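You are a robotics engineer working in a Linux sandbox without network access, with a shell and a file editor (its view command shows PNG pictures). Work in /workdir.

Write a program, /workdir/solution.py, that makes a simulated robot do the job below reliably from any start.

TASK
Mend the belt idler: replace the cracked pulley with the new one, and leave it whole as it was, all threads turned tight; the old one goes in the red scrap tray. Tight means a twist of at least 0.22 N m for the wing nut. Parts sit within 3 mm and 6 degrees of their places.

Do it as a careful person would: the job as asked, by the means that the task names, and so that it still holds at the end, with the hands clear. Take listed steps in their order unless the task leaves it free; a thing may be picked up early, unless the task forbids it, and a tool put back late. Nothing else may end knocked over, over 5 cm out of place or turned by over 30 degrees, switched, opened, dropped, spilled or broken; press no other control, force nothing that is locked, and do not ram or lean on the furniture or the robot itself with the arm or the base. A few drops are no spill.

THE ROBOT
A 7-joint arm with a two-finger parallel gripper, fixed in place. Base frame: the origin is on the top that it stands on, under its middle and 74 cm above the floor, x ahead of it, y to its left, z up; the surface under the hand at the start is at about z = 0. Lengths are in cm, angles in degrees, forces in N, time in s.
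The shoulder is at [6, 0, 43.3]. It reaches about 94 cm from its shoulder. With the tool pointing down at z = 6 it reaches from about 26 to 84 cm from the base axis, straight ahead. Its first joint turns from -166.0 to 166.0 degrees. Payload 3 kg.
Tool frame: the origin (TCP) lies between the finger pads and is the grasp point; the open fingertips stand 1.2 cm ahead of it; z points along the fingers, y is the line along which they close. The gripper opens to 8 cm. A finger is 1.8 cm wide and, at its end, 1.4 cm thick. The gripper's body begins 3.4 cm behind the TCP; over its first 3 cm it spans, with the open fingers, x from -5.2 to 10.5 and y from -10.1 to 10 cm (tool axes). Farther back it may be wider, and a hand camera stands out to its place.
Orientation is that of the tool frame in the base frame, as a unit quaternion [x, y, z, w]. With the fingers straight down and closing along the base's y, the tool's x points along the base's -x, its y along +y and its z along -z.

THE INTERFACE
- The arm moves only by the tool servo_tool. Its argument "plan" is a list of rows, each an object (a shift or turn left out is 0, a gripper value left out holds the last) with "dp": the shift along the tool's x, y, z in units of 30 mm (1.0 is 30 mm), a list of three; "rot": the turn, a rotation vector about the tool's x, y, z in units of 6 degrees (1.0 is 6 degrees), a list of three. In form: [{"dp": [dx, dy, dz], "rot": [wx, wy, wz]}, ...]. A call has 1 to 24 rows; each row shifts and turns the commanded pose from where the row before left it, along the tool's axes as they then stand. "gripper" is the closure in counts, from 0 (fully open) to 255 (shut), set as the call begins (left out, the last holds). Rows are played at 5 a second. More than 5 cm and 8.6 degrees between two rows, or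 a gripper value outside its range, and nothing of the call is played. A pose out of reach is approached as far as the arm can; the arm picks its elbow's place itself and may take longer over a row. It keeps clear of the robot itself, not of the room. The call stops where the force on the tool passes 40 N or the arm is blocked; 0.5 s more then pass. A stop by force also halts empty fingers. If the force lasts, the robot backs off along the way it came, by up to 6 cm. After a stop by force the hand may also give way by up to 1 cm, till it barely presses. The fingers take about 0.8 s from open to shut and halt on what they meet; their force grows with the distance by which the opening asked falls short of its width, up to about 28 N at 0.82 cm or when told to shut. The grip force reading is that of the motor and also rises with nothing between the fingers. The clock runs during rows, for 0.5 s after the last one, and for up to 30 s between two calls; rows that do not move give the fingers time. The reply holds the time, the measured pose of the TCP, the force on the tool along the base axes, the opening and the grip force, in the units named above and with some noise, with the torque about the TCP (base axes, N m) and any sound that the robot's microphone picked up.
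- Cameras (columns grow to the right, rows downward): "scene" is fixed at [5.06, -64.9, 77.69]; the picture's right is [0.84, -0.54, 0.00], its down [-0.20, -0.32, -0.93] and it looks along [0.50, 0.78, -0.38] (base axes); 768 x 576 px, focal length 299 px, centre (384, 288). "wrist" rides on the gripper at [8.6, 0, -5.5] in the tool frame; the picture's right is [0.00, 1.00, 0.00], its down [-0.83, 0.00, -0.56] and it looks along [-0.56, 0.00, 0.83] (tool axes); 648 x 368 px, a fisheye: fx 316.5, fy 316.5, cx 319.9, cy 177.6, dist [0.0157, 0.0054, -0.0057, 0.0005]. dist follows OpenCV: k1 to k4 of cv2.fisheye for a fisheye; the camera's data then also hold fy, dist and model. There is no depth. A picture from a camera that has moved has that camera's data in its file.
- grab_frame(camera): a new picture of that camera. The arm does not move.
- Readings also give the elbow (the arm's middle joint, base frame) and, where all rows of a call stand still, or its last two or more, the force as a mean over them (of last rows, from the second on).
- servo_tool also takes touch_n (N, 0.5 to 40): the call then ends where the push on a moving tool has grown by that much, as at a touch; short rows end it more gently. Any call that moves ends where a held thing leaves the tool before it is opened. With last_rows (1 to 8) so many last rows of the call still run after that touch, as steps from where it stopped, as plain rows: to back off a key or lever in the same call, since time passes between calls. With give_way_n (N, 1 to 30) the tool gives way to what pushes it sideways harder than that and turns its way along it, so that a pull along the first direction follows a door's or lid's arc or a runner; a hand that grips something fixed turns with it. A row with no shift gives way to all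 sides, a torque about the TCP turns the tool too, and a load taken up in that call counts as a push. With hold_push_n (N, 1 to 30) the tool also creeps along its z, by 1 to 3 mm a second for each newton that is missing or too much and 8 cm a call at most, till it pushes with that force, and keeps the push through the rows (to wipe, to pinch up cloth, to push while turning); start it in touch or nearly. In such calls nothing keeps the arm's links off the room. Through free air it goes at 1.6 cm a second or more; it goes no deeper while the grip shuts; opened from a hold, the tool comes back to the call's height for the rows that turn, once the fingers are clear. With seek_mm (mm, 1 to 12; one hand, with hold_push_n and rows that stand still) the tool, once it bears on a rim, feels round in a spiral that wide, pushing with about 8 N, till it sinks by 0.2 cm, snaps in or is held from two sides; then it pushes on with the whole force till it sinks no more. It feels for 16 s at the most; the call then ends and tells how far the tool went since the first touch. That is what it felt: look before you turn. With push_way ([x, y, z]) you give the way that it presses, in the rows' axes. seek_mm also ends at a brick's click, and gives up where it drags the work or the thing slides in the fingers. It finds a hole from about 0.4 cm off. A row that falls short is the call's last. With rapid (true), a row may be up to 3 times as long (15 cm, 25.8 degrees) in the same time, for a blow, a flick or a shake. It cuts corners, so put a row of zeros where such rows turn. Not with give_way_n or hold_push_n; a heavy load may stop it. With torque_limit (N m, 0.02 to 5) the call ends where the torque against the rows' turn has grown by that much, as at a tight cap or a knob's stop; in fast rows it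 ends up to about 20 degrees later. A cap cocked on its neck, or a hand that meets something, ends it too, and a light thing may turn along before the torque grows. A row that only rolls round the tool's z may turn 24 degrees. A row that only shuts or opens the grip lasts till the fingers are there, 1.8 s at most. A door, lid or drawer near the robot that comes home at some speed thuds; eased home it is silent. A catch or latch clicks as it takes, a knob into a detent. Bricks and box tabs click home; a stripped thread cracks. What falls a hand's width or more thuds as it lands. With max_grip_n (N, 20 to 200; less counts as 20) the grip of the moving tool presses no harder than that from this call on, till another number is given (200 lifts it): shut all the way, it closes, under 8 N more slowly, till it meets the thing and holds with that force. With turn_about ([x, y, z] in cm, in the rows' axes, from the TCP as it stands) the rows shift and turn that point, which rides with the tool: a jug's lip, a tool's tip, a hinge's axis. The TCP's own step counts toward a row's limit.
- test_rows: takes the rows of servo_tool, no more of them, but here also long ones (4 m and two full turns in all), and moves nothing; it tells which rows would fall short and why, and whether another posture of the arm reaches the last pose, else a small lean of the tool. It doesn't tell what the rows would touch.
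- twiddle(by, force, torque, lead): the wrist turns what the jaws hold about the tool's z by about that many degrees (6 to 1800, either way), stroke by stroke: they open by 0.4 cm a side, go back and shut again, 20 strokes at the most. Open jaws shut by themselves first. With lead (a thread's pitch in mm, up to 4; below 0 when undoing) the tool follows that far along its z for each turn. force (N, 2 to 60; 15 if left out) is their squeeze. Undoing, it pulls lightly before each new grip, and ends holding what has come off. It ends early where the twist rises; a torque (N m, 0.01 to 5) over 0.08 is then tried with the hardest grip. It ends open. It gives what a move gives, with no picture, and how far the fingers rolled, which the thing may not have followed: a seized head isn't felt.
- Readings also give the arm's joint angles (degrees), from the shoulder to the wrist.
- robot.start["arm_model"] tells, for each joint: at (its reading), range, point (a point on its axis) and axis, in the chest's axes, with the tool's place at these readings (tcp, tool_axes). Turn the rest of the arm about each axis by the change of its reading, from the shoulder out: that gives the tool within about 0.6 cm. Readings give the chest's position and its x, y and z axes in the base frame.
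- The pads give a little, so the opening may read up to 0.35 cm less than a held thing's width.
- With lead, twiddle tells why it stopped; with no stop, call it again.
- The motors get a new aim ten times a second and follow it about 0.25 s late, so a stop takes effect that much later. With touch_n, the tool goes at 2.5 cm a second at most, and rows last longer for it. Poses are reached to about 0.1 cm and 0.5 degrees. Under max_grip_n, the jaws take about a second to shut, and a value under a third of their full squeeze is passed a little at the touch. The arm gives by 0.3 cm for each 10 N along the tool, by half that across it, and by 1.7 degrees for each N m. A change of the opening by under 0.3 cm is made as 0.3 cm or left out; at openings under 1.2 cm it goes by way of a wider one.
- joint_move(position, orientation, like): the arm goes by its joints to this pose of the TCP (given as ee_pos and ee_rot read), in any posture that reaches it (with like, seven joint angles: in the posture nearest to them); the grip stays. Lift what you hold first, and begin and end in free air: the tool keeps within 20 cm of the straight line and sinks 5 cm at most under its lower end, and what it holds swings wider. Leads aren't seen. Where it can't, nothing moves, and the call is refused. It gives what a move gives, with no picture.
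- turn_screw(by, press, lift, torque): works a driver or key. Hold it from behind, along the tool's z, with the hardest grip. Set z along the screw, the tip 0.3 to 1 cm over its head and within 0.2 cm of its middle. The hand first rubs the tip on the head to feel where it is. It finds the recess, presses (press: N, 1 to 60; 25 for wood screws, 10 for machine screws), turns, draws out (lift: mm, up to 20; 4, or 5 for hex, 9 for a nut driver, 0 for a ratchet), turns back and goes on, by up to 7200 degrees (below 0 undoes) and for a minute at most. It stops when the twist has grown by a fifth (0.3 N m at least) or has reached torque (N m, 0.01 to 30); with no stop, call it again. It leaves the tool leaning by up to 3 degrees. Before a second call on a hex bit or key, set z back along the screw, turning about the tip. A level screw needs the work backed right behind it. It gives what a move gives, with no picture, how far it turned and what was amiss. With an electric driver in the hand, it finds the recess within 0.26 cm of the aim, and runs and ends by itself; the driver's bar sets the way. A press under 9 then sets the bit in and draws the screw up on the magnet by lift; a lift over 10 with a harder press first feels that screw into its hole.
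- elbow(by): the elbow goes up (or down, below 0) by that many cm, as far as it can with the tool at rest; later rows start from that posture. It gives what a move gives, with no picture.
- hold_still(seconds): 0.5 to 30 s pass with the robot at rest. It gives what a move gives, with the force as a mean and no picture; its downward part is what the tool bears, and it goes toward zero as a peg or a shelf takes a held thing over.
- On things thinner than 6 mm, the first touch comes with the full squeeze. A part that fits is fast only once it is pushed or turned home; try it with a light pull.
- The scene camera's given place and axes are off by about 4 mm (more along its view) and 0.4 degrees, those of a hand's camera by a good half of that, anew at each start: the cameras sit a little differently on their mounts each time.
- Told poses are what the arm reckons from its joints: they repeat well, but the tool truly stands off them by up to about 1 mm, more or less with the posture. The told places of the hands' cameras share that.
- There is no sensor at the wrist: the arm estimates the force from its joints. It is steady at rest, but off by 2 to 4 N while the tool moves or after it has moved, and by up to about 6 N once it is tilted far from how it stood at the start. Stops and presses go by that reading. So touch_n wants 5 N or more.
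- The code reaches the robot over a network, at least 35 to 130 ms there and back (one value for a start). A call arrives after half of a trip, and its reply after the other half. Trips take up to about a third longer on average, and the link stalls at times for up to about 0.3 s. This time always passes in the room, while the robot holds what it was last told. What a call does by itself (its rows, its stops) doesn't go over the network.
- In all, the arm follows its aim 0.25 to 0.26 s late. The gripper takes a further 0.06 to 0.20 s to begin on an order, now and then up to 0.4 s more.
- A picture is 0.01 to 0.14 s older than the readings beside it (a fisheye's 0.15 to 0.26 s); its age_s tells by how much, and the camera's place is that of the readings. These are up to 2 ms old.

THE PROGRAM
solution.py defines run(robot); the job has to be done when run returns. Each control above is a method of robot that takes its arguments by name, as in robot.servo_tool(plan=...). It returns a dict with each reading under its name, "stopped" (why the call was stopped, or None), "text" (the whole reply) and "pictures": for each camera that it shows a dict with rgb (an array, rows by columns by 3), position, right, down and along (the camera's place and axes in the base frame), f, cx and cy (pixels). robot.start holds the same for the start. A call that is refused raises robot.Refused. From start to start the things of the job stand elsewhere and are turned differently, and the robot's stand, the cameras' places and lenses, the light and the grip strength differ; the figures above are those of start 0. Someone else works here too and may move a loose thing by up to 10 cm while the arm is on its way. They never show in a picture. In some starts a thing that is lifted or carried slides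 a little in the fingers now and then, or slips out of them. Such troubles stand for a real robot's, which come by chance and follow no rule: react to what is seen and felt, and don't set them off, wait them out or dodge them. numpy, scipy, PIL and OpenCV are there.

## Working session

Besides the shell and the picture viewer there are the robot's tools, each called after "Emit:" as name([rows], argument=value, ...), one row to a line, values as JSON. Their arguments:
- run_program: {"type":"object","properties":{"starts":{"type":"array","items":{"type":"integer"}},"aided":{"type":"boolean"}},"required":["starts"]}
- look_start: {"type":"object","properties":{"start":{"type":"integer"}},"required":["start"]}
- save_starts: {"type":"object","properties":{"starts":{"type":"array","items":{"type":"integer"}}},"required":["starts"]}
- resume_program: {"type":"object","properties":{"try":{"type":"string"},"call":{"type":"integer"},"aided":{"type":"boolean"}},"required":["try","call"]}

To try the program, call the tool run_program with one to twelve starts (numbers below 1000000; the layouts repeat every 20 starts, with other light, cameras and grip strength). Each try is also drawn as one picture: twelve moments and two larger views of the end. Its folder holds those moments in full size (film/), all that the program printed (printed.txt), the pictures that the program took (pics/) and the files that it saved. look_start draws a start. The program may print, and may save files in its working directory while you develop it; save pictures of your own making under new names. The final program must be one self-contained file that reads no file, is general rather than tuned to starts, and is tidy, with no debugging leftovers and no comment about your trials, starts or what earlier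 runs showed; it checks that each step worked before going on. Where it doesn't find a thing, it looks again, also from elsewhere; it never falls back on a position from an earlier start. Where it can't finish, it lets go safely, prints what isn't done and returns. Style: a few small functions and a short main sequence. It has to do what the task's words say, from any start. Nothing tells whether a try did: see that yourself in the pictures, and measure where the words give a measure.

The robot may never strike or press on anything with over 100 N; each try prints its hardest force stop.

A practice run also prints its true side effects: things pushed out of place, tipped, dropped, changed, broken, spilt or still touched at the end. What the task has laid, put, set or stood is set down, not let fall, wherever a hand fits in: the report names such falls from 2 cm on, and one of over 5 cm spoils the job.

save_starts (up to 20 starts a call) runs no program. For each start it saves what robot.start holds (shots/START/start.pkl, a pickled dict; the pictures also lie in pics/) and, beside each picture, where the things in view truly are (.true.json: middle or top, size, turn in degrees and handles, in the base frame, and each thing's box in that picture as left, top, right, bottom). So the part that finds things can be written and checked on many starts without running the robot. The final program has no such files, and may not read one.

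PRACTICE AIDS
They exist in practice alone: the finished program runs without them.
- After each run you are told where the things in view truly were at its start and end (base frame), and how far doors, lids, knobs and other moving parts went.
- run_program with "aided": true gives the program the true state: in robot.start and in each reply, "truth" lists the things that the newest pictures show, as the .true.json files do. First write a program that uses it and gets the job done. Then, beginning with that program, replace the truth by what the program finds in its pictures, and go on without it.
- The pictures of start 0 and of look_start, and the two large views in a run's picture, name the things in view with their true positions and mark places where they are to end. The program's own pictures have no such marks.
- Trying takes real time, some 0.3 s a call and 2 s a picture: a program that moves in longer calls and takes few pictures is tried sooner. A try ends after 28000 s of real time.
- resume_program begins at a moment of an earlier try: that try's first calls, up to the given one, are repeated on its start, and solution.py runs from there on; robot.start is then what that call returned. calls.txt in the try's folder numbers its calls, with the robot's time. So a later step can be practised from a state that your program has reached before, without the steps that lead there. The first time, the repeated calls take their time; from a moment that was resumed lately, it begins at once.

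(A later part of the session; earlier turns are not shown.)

```bash
cd /workdir && cat src/1_head.py src/5_job.py
```

```text
"""Mend the belt idler: swap the cracked pulley for the new one and do the wing nut up again.

Lengths are in cm and angles in degrees, in the base frame unless a name says otherwise.
A pose is (x, y, z, yaw, tilt). The yaw is the heading in which the hand's camera looks; the
jaws close across that heading. A positive tilt raises the camera, so that it looks down more.
"""
from contextlib import suppress
from dataclasses import dataclass
from itertools import product

import cv2
import numpy as np
from scipy import ndimage
from scipy.optimize import least_squares, minimize
from scipy.spatial.transform import Rotation as Rot


@dataclass(frozen=True)
class Part:
    """A round part with a flat top and a bore."""
    name: str
    radius: float
    core: float  # radius of the dark middle of its top
    height: float
    hold: float  # height of the TCP above its foot in a grip
    seat: float  # height of its foot on the stud
    gap: float  # opening of the jaws that passes over it
    channel: int = 2  # the colour in which its middle stands out best


NUT = Part("wing nut", 0.78, 0.43, 1.1, 1.4, 7.2, 5.8)
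COLLAR = Part("collar", 1.2, 0.47, 1.2, 1.4, 6.0, 5.0)
OLD = Part("cracked pulley", 2.7, 0.8, 2.5, 2.0, 3.4, 8.0, channel=0)
NEW = Part("new pulley", 2.7, 1.17, 2.5, 2.0, 3.4, 8.0)
WING = np.array([(0.82, 1.38), (1.36, 2.27), (1.95, 2.3), (2.17, 1.49), (1.66, 0.61), (0.82, 0.39)])  # radius, height
RESTS = ((90, 17), (90, -17), (117, 0))  # tilt and roll of a nut that has fallen over

STUD_TIP = 8.35
THREAD_START = 7.95  # height of the nut's foot where the thread takes it
PITCH = 0.125
TWIST = 0.55  # N m; well over the 0.22 asked for, since the reading is rough
BOARD_TOP, TRAY_FLOOR, TRAY_RIM = 1.8, 0.4, 3.5
AXIS = np.array([6.0, 0.0])  # of the arm's first joint
EASY = (26, 76)  # distances from that axis at which the upright hand can turn freely
FOLDED = 38  # a raised hand that comes nearer to that axis puts the elbow out behind the robot
CAMERA = np.array([8.6, 0.0, -5.5])  # in the tool frame
SURE = 0.5  # likeness from which a part counts as seen
CELL = 0.5  # of the map of the bench
HOVER, FLIGHT = 12.5, 33  # heights of the TCP: for a close look, and clear of everything


class Trouble(Exception):
    """A step has not worked."""


class Lost(Trouble):
    """A search of the whole table has not found a part."""


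class Slip(Trouble):
    def __init__(self, part):
        super().__init__(f"the {part.name} slipped out of the fingers")
        self.part = part



# ---------------------------------------------------------------- finding things


def look_down(arm, xy, turn=90, height=52):
    """A picture from high above a point, or as near to that as is safe, with the hand turned from outward."""
    yaw = azimuth(xy) + turn
    camera = at(within(xy, FOLDED + 4 - 10 * unit(turn)[0], 56), height)
    arm.fly(np.r_[camera - facing(yaw, 25).apply(CAMERA), yaw, 25])
    return arm.look()


def look_about(arm, xy, height=52):
    """Pictures from above of a place, and then of the table to both sides of it."""
    for swing in (0, -25, 25, -50, 50):
        for turn in (90, 150, 40):
            with suppress(Trouble):
                yield look_down(arm, AXIS + 48 * unit(azimuth(xy) + swing) if swing else xy, turn, height)


def find_board(arm):
    """The rough place of the stud and the heading of the board."""
    for view in look_about(arm, within(arm.position, 48, 48)):
        score, stud, _ = match_shape(view, view.position, BOARD_TOP, brownness, board_shape, range(0, 360, 5))
        if score > 0.4:
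            view = look_down(arm, stud, 20)
            score, stud, heading = match_shape(view, stud, BOARD_TOP, brownness, board_shape, range(0, 360, 5))
            if score > 0.52:
                return stud, heading
    raise Trouble("the idler is not to be seen")


def measure_stud(arm, stud):
    """Sights the nut from all round; that gives the stud's exact place and the camera's true mount."""
    sightings, bearing, top = [], azimuth(stud), NUT.seat + NUT.height
    fit = np.r_[stud, arm.mount]

    def misfit(x):
        errors = [(view.remount(x[2:]).project(at(x[:2], top)) - pixel) / 0.5 for view, pixel in sightings]
        return np.concatenate([*errors, x[2:] / 0.25])

    arm.fly(np.r_[within(stud, FOLDED, 70), FLIGHT, bearing + 180, 0])
    for z, turn in ((17, 180), (13, 180), (13, 90), (13, 0), (13, -90), (9, None)):
        if turn is None and len(sightings) < 3:
            break
        across = None if turn is not None else wings(sightings[-1][0], at(fit[:2], NUT.seat))[1] + 90
        arm.move(yaw=bearing + turn if across is None else nearest(across, bearing - 15, 180))
        arm.move(fit[:2], z)
        view = arm.look()
        score, foot = search(view, NUT, fit[:2], 2 if not sightings else 1, NUT.seat)
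        if score > 0.45:
            sightings.append((view, view.project(at(foot, top))))
            fit = least_squares(misfit, fit, loss="soft_l1", f_scale=2).x
            arm.mount = fit[2:]
    if len(sightings) < 4 or np.median(abs(misfit(fit)[:-6])) > 3:
        raise Trouble("the wing nut is not to be seen on the stud")
    return fit[:2]


def survey(arm):
    """Maps the bench round the idler."""
    arm.open()
    stud, heading = find_board(arm)
    side = np.clip(nearest(heading - 90 - azimuth(stud), 45), -35, 125)
    views = [look_down(arm, stud, side + turn) for turn in (-67.5, -22.5, 22.5, 67.5)]
    stud = measure_stud(arm, stud)
    bench = Bench([view.remount(arm.mount) for view in views], stud, heading)
    score, centre, turn = max((spot_tray(view) for view in views), key=lambda found: found[0])
    if score > 0.6:
        bench.note_tray(centre, turn)
    score, foot = max((search(view, NEW, stud, 55, 0, bench.open_ground()) for view in views),
                      key=lambda found: found[0])
    if score > 0.6:
        bench.note(NEW, foot)
    return bench


def spot_tray(view):
    return match_shape(view, view.position, 3, redness, tray_shape, range(0, 180, 5))


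def find_tray(arm, bench):
    for view in look_about(arm, bench.tray[0] if bench.tray else bench.stud, 42):
        score, centre, heading = spot_tray(view)
        if 0.4 < score < 0.7:
            score, centre, heading = spot_tray(look_down(arm, centre, 90, 42))
        if score > 0.65:
            return bench.note_tray(centre, heading)
    raise Trouble("the scrap tray is not to be seen")


def spot_on_stud(view, bench, part):
    """Where the part's foot is, if the picture shows it on the stud."""
    heights = np.arange(part.seat - 0.2, STUD_TIP, 0.04)
    feet = np.concatenate([at(square(bench.stud, 0.1, 0.05).reshape(-1, 2), z) for z in heights])
    scores = likeness(view, part, feet + (0, 0, part.height), hollow=part is NUT)
    return at(bench.stud, max(feet[scores.argmax(), 2], part.seat)) if scores.max() > 0.42 else None


def spot_loose(view, bench, part, centre, half):
    """Where the part's foot is, if the picture shows it standing near the centre."""
    found = [search(view, part, centre, half, floor, bench.open_ground()) for floor in (0, BOARD_TOP)]
    score, foot = max(found, key=lambda match: match[0])
    if score > SURE and foot[2] != bench.floor(foot):
        score, foot = search(view, part, foot, 2.5, bench.floor(foot))
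    if score < SURE or bench.stud_between(view.position, foot + (0, 0, part.height)):
        return None
    look_alike = part is NUT and (score < SURE + 0.08 or wings(view, foot)[0] < 0.08)  # a screw head, or a bore
    return None if look_alike else foot


def guesses(arm, bench, part):
    """Places worth a close look for a part, the likeliest first, and how far about each to look."""
    last, tried = bench.places.get(part), []
    if last is not None:
        yield last, 14
        if 0.3 < apart(last, bench.stud) < 14:
            yield bench.stud, 14
    near = bench.stud if last is None else last
    for view in look_about(arm, near, 42):
        untried = bench.open_ground(10, tried)
        score, foot, *_ = search_fallen(view, near, 13, 0) if part is NUT else search_askew(view, part, near, 20)
        if score < SURE + 0.1 or not untried(foot):
            score, foot = search(view, part, view.position, 45, 0, untried)
        if score > SURE:
            tried.append(foot)
            yield foot, 3


def find(arm, bench, part):
    """Finds a part and leaves the hand above it; returns where its foot is and the picture."""
    for guess, half in guesses(arm, bench, part):
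        on_stud = bench.on_stud(guess)
        try:
            pose = stud_pose(bench) if on_stud else best_pose(arm, bench, part, [guess], part.gap, attitudes(), True)
            travel(arm, bench, pose, HOVER + 0.5 * on_stud)
        except Trouble:
            continue
        arm.open()
        view = arm.look()
        foot = spot_on_stud(view, bench, part) if on_stud else None
        if foot is None:
            foot = spot_loose(view, bench, part, guess, half)
        if part is NUT:
            moved = not on_stud and stand_up(arm, bench, view, guess if foot is None else foot)
        else:
            moved = foot is None and lay_flat(arm, bench, part, view, guess, half)
        if moved:
            raise Trouble(f"the {part.name} keeps falling over")
        if foot is not None:
            bench.note(part, foot)
            return foot, view
        bench.blocked.append(pose)
    raise Lost(f"the {part.name} is not to be seen")


# ---------------------------------------------------------------- moving parts

def stud_pose(bench, tilt=0):
    """The pose at the stud in which the jaws close across the board."""
    return np.array([*bench.stud, HOVER, nearest(bench.heading, azimuth(bench.stud) + 45, 180), tilt])


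def attitudes(yaws=range(0, 360, 15), tilt=0, leeway=(0, 15, -15, 30), cost=0):
    """Yaws and tilts to choose from, each with its cost."""
    return [(yaw, tilt + more, cost + 3 * abs(more / 15) ** 3) for yaw in yaws for more in leeway]


def best_pose(arm, bench, part, feet, gap, choices, look=False):
    """The pose in reach that leaves the hand most room while it has the part at one of these places."""
    table = np.array([(*foot[:2], foot[2] + part.hold, nearest(yaw, azimuth(foot) + 45), tilt, cost)
                      for foot in feet for yaw, tilt, cost in choices], float)
    poses, costs = table[:, :5], table[:, 5]
    if look:
        poses[:, :2] = within(poses, *EASY)
    costs += bench.crowding(poses, gap, part) + abs(poses[:, 3] - arm.pose[3]) / 180
    order = np.argsort(costs + 0.1 * apart(poses, np.mean(feet, axis=0)))
    turned = poses[:, 3] - azimuth(poses)
    lean = -poses[:, 4] * np.cos(np.radians(turned))
    likely = (abs(turned - 45) < 155) & (apart(poses, AXIS) < 77 + 0.26 * lean)
    for pose in poses[order[likely[order]][:100]]:
        above = np.r_[pose[:2], HOVER, pose[3:]]
        if arm.can_reach(above, above if look else pose):
            return pose
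    raise Trouble(f"the place of the {part.name} is out of reach")


def travel(arm, bench, goal, height=0):
    """Takes the hand over the goal, as low as is safe but no lower than the height."""
    guard = {}
    if arm.pose[2] > FLIGHT - 5 and not arm.held:
        arm.fly(np.r_[within(goal, FOLDED, 70), FLIGHT, goal[3:]])
        guard["touch_n"] = 15
    stops = np.array([arm.pose, arm.pose, goal, goal])
    stops[1:3, :2], stops[:, 2] = within(stops[1:3], *EASY), arm.pose[2]
    path = np.vstack([arm.pose, *(line(start, end, 2)[1:] for start, end in zip(stops, stops[1:]))])
    needed = bench.lowest(path, hand_points(8, arm.held), 1.5, arm.held)
    needed = np.maximum(np.maximum(needed, TRAY_RIM + (arm.held or NUT).hold) + 1.2, height)
    ramps = 1.5 * apart(path[:, None], path)
    path[:, 2] = np.maximum((needed - ramps).max(1), arm.pose[2] - ramps[0])
    if path[0, 2] > arm.pose[2] + 0.1:
        arm.move(z=path[0, 2], step=1 if arm.held else 2.5)
    if arm.follow(path[1:], **guard) or path[-1, 2] > needed[-1] + 0.1 and arm.move(z=needed[-1], **guard):
        raise Trouble("something is in the way of the hand")
    arm.straighten(40)
    arm.move(yaw=goal[3])


def take(arm, bench, part, foot, view):
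    (take_off if bench.on_stud(foot) else pick_up)(arm, bench, part, foot, view)


def take_off(arm, bench, part, foot, view):
    """Lifts a part off the stud."""
    if part is NUT:
        unscrew(arm, bench, foot, wings(view, foot)[1])
    else:
        reach_for(arm, bench, part, foot)
    arm.move(z=STUD_TIP + 0.6 + part.hold, step=0.3)


def pick_up(arm, bench, part, foot, view):
    """Grips a loose part; the nut is best taken by its hub, with the wings aslant between the jaws."""
    choices = attitudes()
    if part is NUT:
        choices += attitudes(wings(view, foot)[1] + np.array([-20, 160, 20, 200]), cost=-20)
    travel(arm, bench, best_pose(arm, bench, part, [foot], part.gap, choices), foot[2] + part.height + 4.7)
    score, seen = search(arm.look(), part, foot, 1.5, foot[2])
    if score < 0.3:
        raise Trouble(f"the {part.name} has moved")
    reach_for(arm, bench, part, seen)


def reach_for(arm, bench, part, foot):
    arm.open(part.gap)
    arm.centre(foot)
    for _ in range(2):
        if not arm.lower(foot[2] + part.hold, 0.25):
            arm.centre(foot, foot[2] + part.hold)
            return arm.grip(part, anyhow=not bench.on_stud(foot))
    bench.blocked.append(arm.pose)
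    raise Trouble(f"something is in the way of the {part.name}")


def seize(arm, bench, part, place, choices):
    """Grips a part that has fallen over, as if its foot were at this place; tells whether that worked."""
    bench.note(part, place)
    with suppress(Trouble):
        travel(arm, bench, best_pose(arm, bench, part, [place], part.gap, choices + attitudes()), place[2] + 7)
        reach_for(arm, bench, part, place)
    return arm.held is part


def stand_up(arm, bench, view, near):
    """Sees to a nut that lies on its side near this place; tells whether there was one.

    The hand leans back, takes it by the tips of its wings and swings over, which puts it on its foot.
    Where there is no room for that, the nut is first laid down in the open, turned the right way.
    """
    score, place, heading, tilt = search_fallen(view, near, 2, bench.floor(near))
    least = 0.68 if place[2] == BOARD_TOP else 0.61
    if score < least or abs(place[2] - bench.read(bench.heights(NUT), place)) > 0.5:
        return False
    if not seize(arm, bench, NUT, place + at(0.2 * unit(heading), 0.15), [(heading + 180, -20, -12)]):
        return False
    spots, (yaw, lean) = bench.parking_spots(NUT), arm.pose[3:]
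    if lean == -20:
        set_down(arm, bench, spots, attitudes(tilt=45 if tilt == 90 else tilt - 110, leeway=[0]))
    else:
        roomy = best_pose(arm, bench, NUT, spots, NUT.gap, attitudes(tilt=-20, leeway=[0]))
        set_down(arm, bench, [at(roomy, 0)], attitudes([yaw + roomy[3] - heading - 180], lean, [0]))
    return True


def lay_flat(arm, bench, part, view, near, half):
    """Sees to a round part that lies askew or on its edge near this place; tells whether there was one."""
    score, middle, heading, tilt = search_askew(view, part, near, half)
    if score < 0.65 or apart(middle, bench.stud) < 1.5:
        return False
    place = at(middle, max(middle[2] + 0.3, bench.floor(middle) + 1.4) - part.hold)
    if not seize(arm, bench, part, place, attitudes([heading, heading + 180], leeway=[0], cost=-tilt / 3)):
        return False
    set_down(arm, bench, bench.parking_spots(part), attitudes(tilt=45 if tilt > 55 else arm.pose[4], leeway=[0]))
    return True


def over_tray(arm):
    """Whether the camera sees the tray's floor under the hand."""
    points = at(arm.position, TRAY_FLOOR) + ring(3)
    return redness(arm.look().colour(points[local(points, arm.position, arm.pose[3])[0] < 0])).mean() > 0.6


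def set_down(arm, bench, spots, choices=None):
    """Stands the part that the hand holds on the best of these spots."""
    part, gap, tilt = arm.held, arm.reply["opening"] + 1.3, arm.pose[4]
    pose = best_pose(arm, bench, part, spots, gap, choices or attitudes(tilt=tilt, leeway=[0]))
    travel(arm, bench, pose)
    if spots[0][2] == TRAY_FLOOR and not over_tray(arm):
        raise Trouble("the scrap tray has moved")
    for _ in range(3):
        arm.lower(pose[2] - 0.6, 0.2)
        if arm.position[2] < pose[2] + 1.1 + 0.5 * part.radius * abs(unit(pose[4] - tilt)[1]):
            arm.open(gap)
            return bench.note(part, at(pose, spots[0][2]))
    bench.clutter |= apart(bench.grid, pose) < 3
    raise Trouble(f"something is in the way of the {part.name}")


def put_on_stud(arm, bench):
    """Slides the part that the hand holds down the stud, as far as it goes without turning."""
    part = arm.held
    if abs(arm.pose[4]) > 15 or not arm.fits(part):
        raise Trouble(f"the {part.name} needs a straighter grip")
    travel(arm, bench, stud_pose(bench, arm.pose[4]))
    arm.centre(bench.stud, STUD_TIP + 1.2 + part.hold)
    rest = THREAD_START if part is NUT else part.seat
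    down = arm.told_turn.inv().apply([0, 0, -1]).round(3).tolist()

    def seated():
        return part is not NUT and arm.position[2] < rest + part.hold + 0.25

    for _ in range(3):
        arm.lower(rest + part.hold - 0.7)
        sank = not seated() and "it sank" in (arm.wait(hold_push_n=10, seek_mm=5, push_way=down) or "")
        if seated() or sank and arm.position[2] < rest + part.hold + 0.9:
            arm.open(part.gap)
            return bench.note(part, at(bench.stud, rest))
        if not sank:
            break
    raise Trouble(f"the {part.name} does not go on the stud")


# ---------------------------------------------------------------- the thread

def grip_nut(arm, bench, foot, yaw, towards):
    """Takes the nut on the stud by its hub, at the yaw or half a turn from it."""
    arm.move(yaw=nearest(yaw, towards, 180))
    reach_for(arm, bench, NUT, foot)


def regrip(arm, bench, yaw, foot_z):
    """Lets go of the nut on the stud and takes it again after half a turn of the hand."""
    arm.open(NUT.gap)
    arm.roll(yaw)
    arm.move(bench.stud, foot_z + NUT.hold)
    arm.grip(NUT)


def comes_off(arm):
    """Tries the nut with a light pull."""
    if arm.move(z=THREAD_START + NUT.hold + 0.8, step=0.1, touch_n=7):
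        arm.move(z=THREAD_START + NUT.hold)
        return False
    return True


def unscrew(arm, bench, foot, heading):
    """Turns the nut in half turns until a light pull lifts it."""
    end, height = azimuth(bench.stud) + 135, foot[2]
    grip_nut(arm, bench, foot, heading + 25, end - 150)
    if height > THREAD_START - PITCH and comes_off(arm):
        return
    for stroke in range(24):
        rise = PITCH * (end - arm.pose[3]) / 360
        if arm.roll(end, rise, 20 if stroke else 10, torque_limit=1.5):
            break
        height += rise
        if height > THREAD_START + 0.75 * PITCH and comes_off(arm):
            return
        regrip(arm, bench, end - 180, min(height, THREAD_START))
    arm.open(NUT.gap)
    raise Trouble("the wing nut does not come off")


def screw_on(arm, bench, foot, heading):
    """Turns the nut on the stud in half turns until it is tight."""
    end, height = azimuth(bench.stud) - 45, min(foot[2], THREAD_START)
    grip_nut(arm, bench, at(foot, height), heading - 25, end + 150)
    try:
        for _ in range(24):
            near_seat = height < NUT.seat + 1.5 * PITCH
            height = max(height - PITCH * (arm.pose[3] - end) / 360, NUT.seat)
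            while arm.pose[3] > end + 1:
                sink = PITCH * (arm.pose[3] - end) / 360 * (height > NUT.seat)
                stopped = arm.roll(end, -sink, 10 if near_seat else 20, torque_limit=0.45)
                if (stopped or near_seat) and draw_tight(arm):
                    return
            regrip(arm, bench, end + 180, height)
        raise Trouble("the wing nut does not come tight")
    finally:
        arm.open(NUT.gap)


def draw_tight(arm):
    """Turns the nut on in small steps as long as it resists; tells whether it is tight."""
    twists = []
    while len(twists) < 12 and min(twists[-2:], default=1) > 0.15:
        arm.roll(arm.pose[3] - 2.5)
        twists.append(arm.reply["torque"][2])
        if len(twists) > 1 and min(twists[-2:]) > TWIST:
            return True
    return False


# ---------------------------------------------------------------- the job

def take_aside(arm, bench, part):
    foot, view = find(arm, bench, part)
    if apart(foot, bench.stud) > 9:
        return True
    take(arm, bench, part, foot, view)
    set_down(arm, bench, bench.parking_spots(part))
    return False


def scrap(arm, bench, part):
    find_tray(arm, bench)
    foot, view = find(arm, bench, part)
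    if bench.in_tray(foot):
        return True
    take(arm, bench, part, foot, view)
    set_down(arm, bench, bench.tray_spots(), attitudes(tilt=arm.pose[4]))
    return False


def fit(arm, bench, part):
    foot, view = find(arm, bench, part)
    if bench.on_stud(foot) and foot[2] < part.seat + 0.4:
        return True
    take(arm, bench, part, foot, view)
    put_on_stud(arm, bench)
    return False


def fasten(arm, bench, part):
    foot, view = find(arm, bench, part)
    if not bench.on_stud(foot):
        take(arm, bench, part, foot, view)
        put_on_stud(arm, bench)
        foot, view = find(arm, bench, part)
    if bench.on_stud(foot):
        screw_on(arm, bench, foot, wings(view, foot)[1])
        foot, _ = find(arm, bench, part)
    return bench.on_stud(foot) and foot[2] < part.seat + 0.4


STEPS = [("take off the wing nut", take_aside, NUT),
         ("take off the collar", take_aside, COLLAR),
         ("put the cracked pulley in the scrap tray", scrap, OLD),
         ("fit the new pulley", fit, NEW),
         ("fit the collar", fit, COLLAR),
         ("fit and tighten the wing nut", fasten, NUT),
         ("check that the cracked pulley is still in the tray", scrap, OLD)]


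def free_hand(arm, bench):
    if arm.held:
        set_down(arm, bench, bench.parking_spots(arm.held))


def carry_out(step, arm, bench, part):
    """Repeats a step until its own look shows that it is done."""
    trouble = Trouble(f"the {part.name} does not stay where it is put")
    for _ in range(12):
        try:
            free_hand(arm, bench)
            if step(arm, bench, part):
                return
        except Slip as slip:
            trouble = slip
            bench.note(slip.part, at(arm.position, bench.floor(arm.position)))
        except Trouble as other:
            if isinstance(other, Lost) and isinstance(trouble, Lost):
                break
            trouble = other
    raise trouble


def persist(times, action, *arguments):
    for _ in range(times - 1):
        with suppress(Trouble):
            return action(*arguments)
    return action(*arguments)


def withdraw(arm, bench):
    """Sets down what the hand holds, where it stands if need be, and lifts the hand clear."""
    with suppress(Trouble):
        free_hand(arm, bench)
    with suppress(Trouble):
        if arm.held:
            arm.lower(0)
        arm.open()
        arm.move(z=max(arm.pose[2], 20))


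def run(robot):
    arm, bench, steps = Arm(robot), None, list(STEPS)
    try:
        bench = persist(3, survey, arm)
        while steps:
            _, step, part = steps[0]
            carry_out(step, arm, bench, part)
            steps.pop(0)
    except Trouble as trouble:
        print(f"Stopped: {trouble}. Not done: {'; '.join(name for name, *_ in steps)}.")
    withdraw(arm, bench)
```

```bash
cd /workdir && cat src/2_vision.py src/3_bench.py
```

```text
# ---------------------------------------------------------------- geometry

def unit(angle):
    return np.stack([np.cos(np.radians(angle)), np.sin(np.radians(angle))], -1)


def at(xy, z):
    xy = np.asarray(xy, float)[..., :2]
    return np.concatenate([xy, np.broadcast_to(z, xy.shape[:-1])[..., None]], -1)


def local(xy, origin, angle):
    """The coordinates of points in a frame with this origin and heading."""
    d = np.asarray(xy)[..., :2] - origin[:2]
    return d @ unit(angle), d @ unit(angle + 90)


def square(centre, half, step):
    ticks = np.arange(-round(half / step), round(half / step) + 1) * step
    return np.stack(np.meshgrid(ticks, ticks), -1) + np.asarray(centre)[:2]


def ring(radius, count=24):
    return at(radius * unit(np.arange(count) * 360 / count), 0)


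def box(x, y, left, right, half_width):
    return (x > left) & (x < right) & (abs(y) < half_width)


def apart(a, b):
    return np.linalg.norm(np.asarray(a)[..., :2] - np.asarray(b)[..., :2], axis=-1)


def azimuth(xy):
    return np.degrees(np.arctan2(xy[..., 1] - AXIS[1], xy[..., 0] - AXIS[0]))


def within(xy, near, far):
    """The point, moved along its radius from the robot until its distance is within these bounds."""
    return AXIS + np.clip(apart(xy, AXIS), near, far)[..., None] * unit(azimuth(xy))


def nearest(angle, target, period=360):
    """The angle, changed by whole periods to lie nearest to the target."""
    return target + (angle - target + period / 2) % period - period / 2


def facing(yaw, tilt):
    return Rot.from_euler("ZY", [yaw, 180 + tilt], degrees=True)


def slanted(slant):
    """The turn about a level axis that has this rotation vector, in radians."""
    return Rot.from_rotvec([*slant, 0])


def line(start, end, step, turn=7.5):
    """Poses from start to end, no farther apart than the step and the turn."""
    change = np.asarray(end) - start
    count = max(np.linalg.norm(change[:3]) / step, np.linalg.norm(change[3:]) / turn, 1)
    return np.linspace(start, end, int(np.ceil(count)) + 1)


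def climb(score, start, step):
    """The nearest maximum of a score."""
    simplex = np.vstack([start, start + step * np.eye(len(start))])
    return minimize(lambda x: -score(x), start, method="Nelder-Mead",
                    options=dict(initial_simplex=simplex, xatol=0.002, fatol=1e-4)).x


# ---------------------------------------------------------------- pictures

def sample(image, pixels):
    flat = np.asarray(pixels).reshape(-1, 2).T[::-1]
    layers = [ndimage.map_coordinates(layer, flat, order=1, mode="nearest") for layer in np.moveaxis(image, -1, 0)]
    return np.stack(layers, -1).reshape(*pixels.shape[:-1], -1)


class View:
    """A picture of the hand camera; `mount` corrects the camera's shift and turn on the hand."""

    def __init__(self, picture, mount=np.zeros(6)):
        self.picture = picture
        self.remount(mount)
        self.log = np.log(cv2.GaussianBlur(picture["rgb"].astype(np.float32), (0, 0), 0.8) + 8)
        cast = (self.log - self.log[..., 1:2])[:240, 100:550].reshape(-1, 3)
        grey = cast[abs(cast).max(1) < 0.35]
        self.log -= np.median(grey, 0) if len(grey) > 0.2 * len(cast) else 0
        gx, gy = (cv2.Sobel(self.log, cv2.CV_32F, *order, scale=1 / 8) for order in ((1, 0), (0, 1)))
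        xx, yy, xy = (gx * gx).mean(2), (gy * gy).mean(2), (gx * gy).mean(2)
        self.edges = np.dstack([xx - yy, 2 * xy]) / (xx + yy + 0.04 ** 2)[..., None]

    def remount(self, mount):
        axes = np.array([self.picture[key] for key in ("right", "down", "along")]).T
        self.position = self.picture["position"] + axes @ mount[:3]
        self.axes = axes @ Rot.from_rotvec(mount[3:], degrees=True).as_matrix()
        return self

    def project(self, points):
        x, y, z = np.moveaxis((points - self.position) @ self.axes, -1, 0)
        r, p = np.hypot(x, y) + 1e-9, self.picture
        theta = np.arctan2(r, z)
        bent = theta * np.polyval([*p["dist"][::-1], 1], theta ** 2) / r
        return np.stack([p["cx"] + p["f"] * bent * x, p["cy"] + p["fy"] * bent * y], -1)

    def shows(self, points):
        """Whether points lie in the picture and clear of the open fingers."""
        u, v = np.moveaxis(self.project(points), -1, 0)
        return (abs(u - 324) < 290) & (v > 2) & ((v < 245) | (abs(u - 324) < 95) & (v < 365))

    def colour(self, points):
        """Logarithms of red, green and blue."""
        return sample(self.log, self.project(points))

    def edge_fit(self, points, tangents):
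        """From -1 to 1: how well the picture has edges through the points along the tangents."""
        pixels = self.project(points)
        du, dv = np.moveaxis(self.project(points + 0.01 * tangents) - pixels, -1, 0)
        edges = sample(self.edges, pixels)
        return (edges[..., 0] * (dv * dv - du * du) - edges[..., 1] * 2 * du * dv) / (du * du + dv * dv + 1e-12)


def ramp(value, low, high):
    return np.clip((value - low) / (high - low), 0, 1)


def redness(log):
    return ramp(log[..., 0] - log[..., 1] - abs(log[..., 1] - log[..., 2]), 0.25, 0.45)


def brownness(log):
    warmth = log[..., 0] - log[..., 2]
    return ramp(warmth, 0.25, 0.55) * ramp(log[..., 0] - log[..., 1] - 0.2 * warmth, 0, 0.07) * (1 - redness(log))


def blueness(log):
    return ramp(log[..., 2] - log[..., 0], 0.15, 0.4) * ramp(log[..., 1] - log[..., 0], -0.1, 0.1)


def greyness(log):
    return ramp(np.ptp(log, axis=-1), 0.6, 0.3)


TINTS = {NUT: greyness, COLLAR: blueness, OLD: brownness, NEW: greyness}


def match_shape(view, centre, height, tint, shape, turns, half=60, step=0.4):
    """Best place and heading of a flat shape, which tells where the tint is (1) and is not (-1)."""
    grid, patch = square(centre, half, step), square((0, 0), 50 * step, step)
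    seen = view.shows(at(grid, height))
    image = ((2 * tint(view.colour(at(grid, height))) - 1) * seen).astype(np.float32)
    best = (-1, None, None)
    for angle in turns:
        kernel = shape(*local(patch, np.zeros(2), angle)).astype(np.float32)
        kernel /= 2 * np.where(kernel > 0, kernel[kernel > 0].sum(), -kernel[kernel < 0].sum())
        scores = cv2.filter2D(image, -1, kernel, borderType=cv2.BORDER_CONSTANT)
        peak = np.unravel_index(scores.argmax(), scores.shape)
        best = max(best, (scores[peak], grid[peak], angle), key=lambda found: found[0])
    return best


def board_shape(x, y):
    """The wooden board with its steel arm and bracket; the stud is the origin."""
    steel = box(x, y, -14, -3, 1.5) | box(x, y - 0.5, -14, -8, 4)
    return 2 * (box(x, y, -16, 7, 6) & ~steel) - 1 * box(x, y, -17.5, 8.5, 7.5)


def tray_shape(x, y):
    """The tray, whatever lies in its middle."""
    return 2 * box(x, y, -8.4, 8.4, 6.9) - 1 * box(x, y, -4, 4, 3) - 1 * box(x, y, -10, 10, 8.5)


def edge_shape(x, y):
    """The collar as it stands on its edge; x is its axis."""
    return 2 * box(x, y, -0.75, 0.75, 1.2) - 1 * box(x, y, -1.5, 1.5, 1.9)


def core_contrast(view, part, tops, circle):
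    """From -1 to 1: how well the picture has the part's dark middle at each of these points."""
    tops = np.asarray(tops)[..., None, :]
    pixel = 1.2 * np.linalg.norm(tops - view.position, axis=-1, keepdims=True) / view.picture["f"]
    inside, outside = (view.colour(tops + (part.core + side * pixel) * circle) for side in (-1, 1))
    return np.tanh((outside - inside)[..., part.channel] / 0.4).mean(-1)


def likeness(view, part, tops, hollow=True, slant=(0, 0)):
    """Up to 1: how well the picture has the part's top about each of these points."""
    around, circle = np.asarray(tops)[..., None, :], slanted(slant).apply(ring(1))
    outline = view.edge_fit(around + part.radius * circle, np.roll(circle, len(circle) // 4, 0)).mean(-1)
    tint = TINTS[part](view.colour(around + (part.radius + part.core) / 2 * circle)).mean(-1)
    if not hollow:
        return outline * ramp(tint, 0.2, 0.7)
    return (core_contrast(view, part, tops, circle) + outline) / 2 * (0.4 + 0.6 * ramp(tint, 0.2, 0.7))


def search(view, part, centre, half, floor, allowed=lambda xy: True):
    """The likeness and place of the best match for a part that stands on this floor near the centre."""
    step, top = part.core / 3, floor + part.height
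    grid = square(centre, half, step)
    shade = view.colour(at(grid, top))[..., part.channel]
    radii = np.linalg.norm(square((0, 0), 5, 1), axis=-1)
    outside, inside = abs(radii - 4) < 0.7, abs(radii - 2.2) < 0.7
    dark = cv2.filter2D(shade, -1, outside / outside.sum() - inside / inside.sum())
    spots = (dark == ndimage.maximum_filter(dark, 3)) & view.shows(at(grid, top)) & allowed(grid)
    spots = grid[spots][np.argsort(-dark[spots])[:300]]
    places = at((spots[:, None] + square((0, 0), 2 * step, step / 2).reshape(-1, 2)).reshape(-1, 2), top)
    if not len(places):
        return 0, None
    scores = likeness(view, part, places)
    best = climb(lambda xy: core_contrast(view, part, at(xy, top), ring(1, 48)), places[scores.argmax(), :2], step / 4)
    return scores.max(), at(best, floor)


def dark_ovals(view, part, centre, half):
    """Outlines of dark patches that may be the part's middle, as points on a level plane."""
    grid = at(square(centre, half, part.core / 10), part.height + 1)
    shade = view.colour(grid)[..., part.channel]
    for level in np.arange(shade.min(), shade.max(), 0.2):
        for outline in cv2.findContours(np.uint8(shade < level), cv2.RETR_LIST, cv2.CHAIN_APPROX_NONE)[0]:
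            if 30 < len(outline) < 100 and cv2.contourArea(outline) > 0.9 * cv2.contourArea(cv2.convexHull(outline)):
                yield grid[outline[:, 0, 1], outline[:, 0, 0]]


def search_askew(view, part, centre, half):
    """The best match for a round part at any height and slant: likeness, middle, heading of its axis, and tilt."""
    def misfit(x, rays):
        axis, top = slanted(x[3:]).apply([0, 0, 1]), x[:3] - view.position
        return np.linalg.norm(rays * (top @ axis / (rays @ axis))[:, None] - top, axis=1) - part.core

    def score(x):
        return likeness(view, part, x[:3], slant=x[3:]) * (-0.5 < x[2] < STUD_TIP) * view.shows(x[:3])

    fits = [least_squares(misfit, np.r_[oval.mean(0), 0.5 * unit(angle)], args=[oval - view.position], max_nfev=12).x
            for oval in dark_ovals(view, part, centre, half) for angle in (0, 120, 240)]
    x = max([np.zeros(5), *(climb(score, x, 0.05) for x in sorted(fits, key=score)[-5:])], key=score)
    axis = slanted(x[3:]).apply([0, 0, 1])
    axis *= np.sign((view.position - x[:3]) @ axis)
    if part is COLLAR:
        fit, middle, turn = match_shape(view, centre, part.radius, blueness, edge_shape, range(0, 180, 10), half, 0.1)
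        if fit > score(x):
            return fit, at(middle, part.radius), turn, 90
    return score(x), x[:3] - part.height / 2 * axis, *np.degrees([np.arctan2(axis[1], axis[0]), np.arccos(axis[2])])


def wing_outline(heading, tilt=0, roll=0, faces=(1,)):
    """Points on the edges of the nut's wings, from the top of its hub, and the tangents there."""
    turn = Rot.from_euler("ZYZ", [heading, tilt, 90 + roll], degrees=True)
    corners = np.array([turn.apply([(side * radius, 0.17 * face, height - NUT.height) for radius, height in WING])
                        for side in (-1, 1) for face in faces])
    sides = np.diff(corners, axis=1)
    points = [corners[:, :-1] + share * sides for share in (0.2, 0.4, 0.6, 0.8)]
    return np.reshape(points, (-1, 3)), np.reshape([sides] * 4, (-1, 3))


def wing_fit(view, top, *attitude):
    points, tangents = wing_outline(*attitude)
    return view.edge_fit(top + points, tangents).mean()


def wings(view, foot):
    """How well the picture has the wings of a nut that stands at this point, and their heading."""
    return max((wing_fit(view, foot + (0, 0, NUT.height), heading - 90, 0, 0, (-1, 1)), heading)
               for heading in range(0, 180, 3))


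def search_fallen(view, centre, half, floor):
    """The best match for a nut on its side: likeness, place, heading from its hub to its wings, and tilt."""
    top = floor + NUT.radius
    sight = at(centre, top) - view.position
    step = np.linalg.norm(sight) / view.picture["f"]
    grid, reach = at(square(centre, half + 2.5, step), top), int(4 / step)
    fits = [np.float32(view.edge_fit(grid, at(unit(angle), 0)) * view.shows(grid)) for angle in (0, 45)]
    matches = []
    for heading, rest in product(range(0, 360, 8), RESTS):
        points, tangents = (v[:, :2] - v[:, 2:] * sight[:2] / sight[2] for v in wing_outline(heading, *rest))
        kernel = np.zeros((2 * reach + 1, 2 * reach + 1, 2))
        np.add.at(kernel, tuple(np.rint(reach + points / step).astype(int).T[::-1]),
                  unit(2 * np.degrees(np.arctan2(tangents[:, 1], tangents[:, 0]))))
        scores = sum(cv2.filter2D(fit, -1, kernel[..., i], borderType=cv2.BORDER_CONSTANT)
                     for i, fit in enumerate(fits))
        matches.append((scores.max(), *grid.reshape(-1, 3)[scores.argmax(), :2], heading / 10, rest))
    found = []
    for _, *start, rest in sorted(matches)[-6:]:
        x = climb(lambda x: wing_fit(view, at(x, top), 10 * x[2], *rest), np.array(start), 0.15)
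        found.append((wing_fit(view, at(x, top), 10 * x[2], *rest), at(x, floor), 10 * x[2], rest[0]))
    return max(found, key=lambda match: match[0])


# ---------------------------------------------------------------- the bench

def disc(radius):
    return (apart(square((0, 0), radius, CELL), (0, 0)) <= radius).astype(np.uint8)


def bare_table(view, grid, near):
    """Which cells show the plain grey top that reaches unbroken to the cells marked as near."""
    points = at(grid, 0)
    smooth = cv2.GaussianBlur(view.log, (0, 0), 1.0)
    slopes = np.dstack([cv2.Sobel(smooth, cv2.CV_32F, *order, scale=1 / 8) for order in ((1, 0), (0, 1))])
    busy = cv2.dilate(np.sqrt(2 * (slopes ** 2).mean(2)), np.ones((3, 3)))[..., None]
    plain = view.shows(points) & (sample(busy, view.project(points))[..., 0] < 0.03)
    patches, count = ndimage.label(ndimage.binary_opening(plain & (greyness(view.colour(points)) > 0.5), disc(1)))
    sizes = np.bincount(patches[near], minlength=count + 1) * (np.arange(count + 1) > 0)
    return (sizes > 0.25 * sizes.max())[patches]


def hand_points(gap, held=None):
    """Points on the underside of the hand and of what it holds, in the tool frame."""
    fingers = [(x, side * (gap / 2 + out), z) for x in (-0.9, 0.9) for side in (-1, 1)
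               for out, z in ((0, 1.2), (1.4, 1.2), (2.4, -0.8), (3.6, -2.2))]
    body = [(x, y, -3.4) for x in np.linspace(-5.2, 10.5, 12) for y in np.linspace(-10.1, 10.1, 15)
            if x < 3.5 or abs(y) < 4.5]
    wrist = [ring(5.2, 8) - (0, 0, back) for back in (9, 15, 21)]
    load = [ring(radius, 12) + (0, 0, held.hold) for radius in (0.9, 2.7)] if held else []
    return np.vstack([fingers, body, *wrist, *load])


class Bench:
    """What stands where on the table, and how low the hand may come over it."""

    def __init__(self, views, stud, heading):
        self.stud, self.heading = stud, heading
        self.places = {part: at(stud, part.seat) for part in (NUT, COLLAR, OLD)}
        self.tray, self.blocked = None, []
        self.grid = square(stud, 75, CELL)
        x, y = local(self.grid, stud, heading)
        bare = np.any([bare_table(view, self.grid, box(x, y, -24, 15, 14)) for view in views], axis=0)
        self.unseen = ~np.any([view.shows(at(self.grid, 0)) for view in views], axis=0)
        self.clutter = ~bare & ~box(x, y, -18.5, 9.5, 8)
        stand = box(self.grid[..., 0], self.grid[..., 1] - 4.5, -19, 15, 17.5)
        steel = box(x, y - 1, -14.5, -3, 4)
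        self.fixtures = np.max([BOARD_TOP * box(x, y, -16, 7, 6), 4.5 * steel, 10 * stand,
                                STUD_TIP * (np.hypot(x, y) < 0.8)], axis=0)

    def note(self, part, foot):
        self.places[part] = foot
        self.clutter &= apart(self.grid, foot) > part.radius + 1.8

    def note_tray(self, centre, heading):
        self.tray = (centre, heading)
        self.clutter &= ~box(*local(self.grid, *self.tray), -11.5, 11.5, 10)

    def in_tray(self, xy, inset=0):
        return box(*local(xy, *self.tray), inset - 7.2, 7.2 - inset, 5.7 - inset)

    def on_stud(self, foot):
        return apart(foot, self.stud) < 0.3

    def stud_between(self, eye, point):
        """Whether the line of sight to a point passes through the stud or a part on it."""
        sight = np.linspace(eye, point, 50)
        return np.any((apart(sight, self.stud) < 1) & (sight[:, 2] < STUD_TIP + NEW.height))

    def floor(self, xy):
        """The height on which a loose part stands at this place."""
        if box(*local(xy, self.stud, self.heading), -16, 7, 6):
            return BOARD_TOP
        return TRAY_FLOOR if self.tray and self.in_tray(xy) else 0

    def heights(self, without=None):
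        """The map of heights. Unknown things are taken to rise from their edges like the leaflet."""
        clutter = ndimage.binary_opening(self.clutter, disc(1.5))
        rising = 2.75 * (CELL * ndimage.distance_transform_edt(clutter) - 1)
        layers = [self.fixtures, clutter * np.clip(rising * ~self.unseen, TRAY_RIM, 27)]
        if self.tray:
            layers.append(TRAY_RIM * (self.in_tray(self.grid, -0.9) & ~self.in_tray(self.grid)))
        for part, foot in self.places.items():
            radius, height = WING.max(0) if part is NUT else (part.radius, part.height)
            layers.append((foot[2] + height) * (apart(self.grid, foot) < radius + 0.3) * (part is not without))
        return np.max(layers, axis=0).astype(np.float32)

    def read(self, chart, xy):
        cells = np.rint((xy[..., :2] - self.grid[0, 0]) / CELL).astype(int).clip(0, len(chart) - 1)
        return chart[cells[..., 1], cells[..., 0]]

    def lowest(self, poses, points, margin, without):
        """For each pose the least height of the TCP at which the points keep the margin from everything."""
        chart = cv2.dilate(self.heights(without), disc(margin))
        turned = np.array([facing(*pose[3:]).apply(points) for pose in poses])
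        return (self.read(chart, turned[..., :2] + poses[:, None, :2]) - turned[..., 2]).max(1)

    def crowding(self, poses, gap, part):
        """For each pose a measure of how close the hand comes to anything but the part."""
        tried = sum(np.all(abs(poses - pose) < (2, 2, 9, 20, 9), axis=1) for pose in self.blocked)
        return 100 * tried + sum(weight * (self.lowest(poses, hand_points(gap), margin, part) - poses[:, 2]).clip(0)
                                 for margin, weight in ((0.5, 20), (1, 6), (2, 2), (3, 0.5)))

    def open_ground(self, margin=0, tried=()):
        """A test for places in reach where a loose part may lie, this far from tall things and not yet tried."""
        heights = self.heights()
        chart = (heights < 12) & (cv2.dilate(heights, disc(margin)) < 25) & ~self.unseen
        chart &= np.all([abs(apart(self.grid, AXIS) - 50) < 37, *(apart(self.grid, xy) > 2 for xy in tried)], axis=0)
        return lambda xy: self.read(chart, xy)

    def parking_spots(self, part):
        """Roomy spots on the table, near the stud."""
        heights = self.heights(part)
        room, from_tall = (CELL * ndimage.distance_transform_edt(heights <= limit) for limit in (0, 11))
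        reachable = abs(apart(self.grid, AXIS) - 52) < 18
        distance = np.maximum(apart(self.grid, self.stud), 13)
        cost = distance + 6 * np.maximum(6 - room, 0) + 2 * np.maximum(17 - from_tall, 0) + 100 * ~reachable
        return at(self.grid.reshape(-1, 2)[np.argsort(cost, axis=None)[:20:5]], 0)

    def tray_spots(self):
        """Spots in the tray that leave a pulley clear of its walls."""
        spots = square(self.tray[0], 4, 1).reshape(-1, 2)
        return at(spots[self.in_tray(spots, OLD.radius + 0.9)], TRAY_FLOOR)
```

```bash
cd /workdir && cat src/4_arm.py; cat mk.sh; cat rep.sh; cat dev.py; cat inject.py
```

```text
# ---------------------------------------------------------------- the arm

class Arm:
    """Moves the hand through poses and keeps book of where the robot has been told to hold it."""

    def __init__(self, robot):
        self.robot, self.reply = robot, robot.start
        self.mount = np.zeros(6)
        self.held = None
        self.take_bearings()

    @property
    def position(self):
        return np.array(self.reply["ee_pos"], float)

    def take_bearings(self):
        self.told, self.told_turn = self.position, Rot.from_quat(self.reply["ee_rot"])
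        x, y, _ = self.told_turn.as_matrix().T
        yaw = nearest(np.degrees(np.arctan2(-y[0], y[1])), azimuth(self.told) + 45)
        self.pose = np.array([*self.told, yaw, 5 * round(np.degrees(np.arcsin(x[2])) / 5)])

    def rows(self, poses):
        """The rows that lead through the poses, rounded as the robot plays them, and where they end."""
        position, turn, rows = self.told, self.told_turn, []
        for pose in poses:
            shift = turn.inv().apply(pose[:3] - position).round(2)
            twist = (turn.inv() * facing(*pose[3:])).as_rotvec(degrees=True).round(1)
            position, turn = position + turn.apply(shift), turn * Rot.from_rotvec(twist, degrees=True)
            rows.append({"dp": (shift / 3).tolist(), "rot": (twist / 6).tolist()})
        return rows, position, turn

    def call(self, control, **arguments):
        try:
            self.reply = control(**arguments)
        except self.robot.Refused as refusal:
            self.take_bearings()
            raise Trouble(f"the robot refused a move ({refusal})") from None
        return self.reply["stopped"]

    def play(self, rows, **options):
        """Plays rows; returns why they stopped, where the options ask for a stop."""
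        stopped = self.call(self.robot.servo_tool, plan=rows, **options)
        if not stopped and np.linalg.norm(self.position - self.told) > 0.8:
            stopped = "it fell short"
        if stopped or "seek_mm" in options:
            self.take_bearings()
        if self.held and (self.reply["opening"] < 0.3 or "left the tool" in (stopped or "")):
            part, self.held = self.held, None
            raise Slip(part)
        if stopped and not {"touch_n", "torque_limit", "seek_mm"} & set(options):
            raise Trouble(f"the hand did not get there ({stopped})")
        return stopped

    def follow(self, poses, **options):
        for first in range(0, len(poses), 24):
            rows, self.told, self.told_turn = self.rows(poses[first:first + 24])
            self.pose = poses[first + len(rows) - 1].copy()
            stopped = self.play(rows, **options)
            if stopped:
                return stopped
        return None

    def move(self, xy=None, z=None, yaw=None, tilt=None, step=3, **options):
        x, y = (None, None) if xy is None else xy[:2]
        goal = [now if new is None else new for now, new in zip(self.pose, (x, y, z, yaw, tilt))]
        return self.follow(line(self.pose, goal, step)[1:], **options)

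    def centre(self, xy, z=None):
        """Brings the hand exactly over a point, in spite of the friction in its joints."""
        self.move(xy, z, step=1)
        for _ in range(4):
            if apart(self.position, xy) < 0.035:
                break
            self.move(self.pose[:2] + 0.6 * (xy[:2] - self.position[:2]))

    def lower(self, z, step=0.15):
        """Feels its way down; tells whether it touched something."""
        return self.move(z=z, step=step, touch_n=7) is not None

    def roll(self, yaw, rise=0, turn=20, **options):
        """Turns the upright hand about its own axis."""
        count = max(int(np.ceil(abs(yaw - self.pose[3]) / turn)), 1)
        steps = np.linspace((0, 0), (-rise, self.pose[3] - yaw), count + 1)
        sinks, twists = np.diff(steps[:, 0].round(2)), np.diff(steps[:, 1].round(1))
        self.told = self.told + self.told_turn.apply([0, 0, sinks.sum()])
        self.told_turn = self.told_turn * Rot.from_rotvec([0, 0, twists.sum()], degrees=True)
        self.pose[2:4] = self.pose[2] + rise, yaw
        return self.play([{"dp": [0, 0, sink / 3], "rot": [0, 0, twist / 6]}
                          for sink, twist in zip(sinks.tolist(), twists.tolist())], **options)

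    def wait(self, **options):
        return self.play([{"dp": [0, 0, 0]}] * 3, **options)

    def open(self, gap=8.0):
        self.held = None
        if abs(self.reply["opening"] - gap) > 0.2:
            self.wait(gripper=round(255 * (1 - gap / 8)))

    def fits(self, part):
        """Whether the jaws stand as far apart as the part is wide."""
        return abs(self.reply["opening"] - 2 * part.radius) < 0.45

    def grip(self, part, anyhow=False):
        self.wait(gripper=255)
        if not (self.fits(part) or anyhow and 2 * part.radius < self.reply["opening"] < part.gap - 0.5):
            self.open(part.gap)
            raise Trouble(f"the jaws did not shut on the {part.name}")
        self.held = part

    def can_reach(self, *poses):
        path = [line(start, end, 20, 60)[1:] for start, end in zip((self.pose, *poses), poses)]
        return "would fall short" not in self.robot.test_rows(plan=self.rows(np.vstack(path))[0])

    def straighten(self, limit):
        """Raises an elbow that has swung out to the side by more than the limit."""
        for _ in range(4):
            if abs(self.reply["joint angles"][2]) < limit:
                break
            self.call(self.robot.elbow, by=20)
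            self.take_bearings()

    def rise(self):
        """Lifts the empty hand clear of everything, or as near to that as this posture allows."""
        self.move(z=max(self.pose[2], HOVER))
        self.move(within(self.pose, *EASY), tilt=0)
        self.straighten(20)
        try:
            self.move(within(self.pose, FOLDED, 80), FLIGHT)
        except Trouble:
            if self.reply["stopped"] or self.pose[2] < 22:
                raise

    def fly(self, pose):
        """Takes the empty hand to a pose high above the table, and ends with the elbow up."""
        if self.pose[2] < FLIGHT - 1:
            self.rise()
        bearing, start = azimuth(pose), self.robot.start["joint angles"]
        stopped = self.call(self.robot.joint_move, position=pose[:3].tolist(),
                            orientation=facing(*pose[3:]).as_quat().tolist(),
                            like=[bearing, start[1], 0, start[3], 0, start[5], bearing - pose[3]])
        self.take_bearings()
        if stopped:
            raise Trouble(f"the hand did not get there ({stopped})")

    def look(self):
        self.reply = self.robot.hold_still(seconds=0.5)
        if not self.held:
            self.told = self.told + 0.25 * (self.position - self.told)
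        return View(self.robot.grab_frame(camera="wrist")["pictures"]["wrist"], self.mount)
#!/bin/bash
cd /workdir; cat src/*.py > solution.py; [ "$1" = dev ] && cat dev.py >> solution.py; [ -n "$2" ] && cat $2 >> solution.py; python3 -c "import ast;ast.parse(open('solution.py').read())"; wc -l solution.py
#!/bin/bash
# troubles per run
for d in runs/$1*; do echo "== $d $(tail -1 $d/log.txt) $(cat $d/printed.txt)"; grep -n '!!\|heard\|left the\|out of reach' $d/log.txt | grep -v elbow | cut -c1-170 | head -${2:-8}; done


# ---- development only
import time as _time, traceback as _tb, pickle as _pk
_depth=[0]; _R=[None]; _n=[0]; _calls=[0]
def _log(*a):
    with open('log.txt','a') as f: print(' '*_depth[0]+' '.join(str(x) for x in a),file=f)
def _s(x):
    if isinstance(x,Part): return x.name
    if isinstance(x,np.ndarray): return str(x.round(2).tolist()) if x.size<8 else 'arr'
    if isinstance(x,(float,np.floating)): return '%.2f'%x
    if isinstance(x,(tuple,list)): return '('+','.join(filter(None,(_s(y) for y in x[:6 if len(x)<9 else 1])))+')'
    if isinstance(x,(int,str,bool,np.bool_,type(None))): return str(x)
    if isinstance(x,View): return 'v%d'%x.picture['n']
    return ''
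def _wrap(name,enter=True,owner=None):
    f=getattr(owner,name) if owner else globals()[name]
    def g(*a,**k):
        head=name+_s(a)
        if enter: _log('>',head,'#%d'%_calls[0]); _depth[0]+=1
        try: r=f(*a,**k)
        except Exception as e:
            _log('!!',name,type(e).__name__,e); raise
        finally:
            if enter: _depth[0]-=1
        if not enter or r is not None: _log('=',head if not enter else name,'->',_s(r))
        return r
    if owner: setattr(owner,name,g)
    else: globals()[name]=g
for _x in 'survey measure_stud find_tray find take_off pick_up set_down put_on_stud unscrew screw_on draw_tight stand_up lay_flat'.split(): _wrap(_x)
for _x in 'search match_shape spot_on_stud wings search_fallen search_askew best_pose'.split(): _wrap(_x,False)
class _Proxy:
    def __init__(s,r): s.r=r; s.start=r.start; s.Refused=r.Refused
    def __getattr__(s,name):
        def f(**k):
            _calls[0]+=1; r=getattr(s.r,name)(**k)
            if name=='grab_frame':
                _n[0]+=1
                for p in r['pictures'].values(): p['n']=_n[0]; _pk.dump(dict(pic=p,truth=r.get('truth'),mount=_A[0].mount),open('v%d.pkl'%_n[0],'wb'))
            elif name!='test_rows' and (r['stopped'] or 'heard' in r['text'] or 'out of reach' in r['text'] or k.get('gripper')==255 or name in('elbow','joint_move') or (name=='servo_tool' and len(k['plan'])==1 and abs(k['plan'][0].get('rot',[0,0,0])[2]-2.5/6)<.01)):
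                _log('.',name[:5],{a:b for a,b in k.items() if a not in('plan','push_way','orientation','like','position')},'t',r['time_s'],r['ee_pos'],'F',r['contact_force'],'T',r['torque'][2],'op',r['opening'],'j3',r['joint angles'][2],(r['joint angles'] if name=='joint_move' else ''),[l[:60] for l in r['text'].split('\n') if l.startswith(('heard','stopped','out of','the tool went'))])
            return r
        return f
_A=[None]; _init=Arm.__init__
def _i(s,r): _A[0]=s; _init(s,r)
Arm.__init__=_i
_run=run
def run(robot):
    _run(_Proxy(robot)); _log('END',_A[0].reply['time_s'],_A[0].mount.round(2))

# ---- development only: let go of parts in mid-carry
_follow=Arm.follow; _rng=[None]; _drops=[0]; _P={NUT:.6,COLLAR:.6,OLD:.3,NEW:.4}; _MAX=3
def _f(s,poses,**o):
    if _rng[0] is None: _rng[0]=np.random.default_rng(int(abs(s.robot.start['pictures']['wrist']['rgb'].astype(int).sum())))
    r=_rng[0]
    if s.held and not o and len(poses)>3 and apart(poses[0],poses[-1])>5 and _drops[0]<_MAX and r.random()<_P[s.held]:
        _drops[0]+=1; k=int(r.integers(1,len(poses)-1)); part=s.held; s.held=None
        _follow(s,poses[:k]); p=s.position; _follow(s,poses[k:k+2],gripper=0)
        _log('!! DROP',part.name,p); raise Slip(part)
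    return _follow(s,poses,**o)
Arm.follow=_f
```

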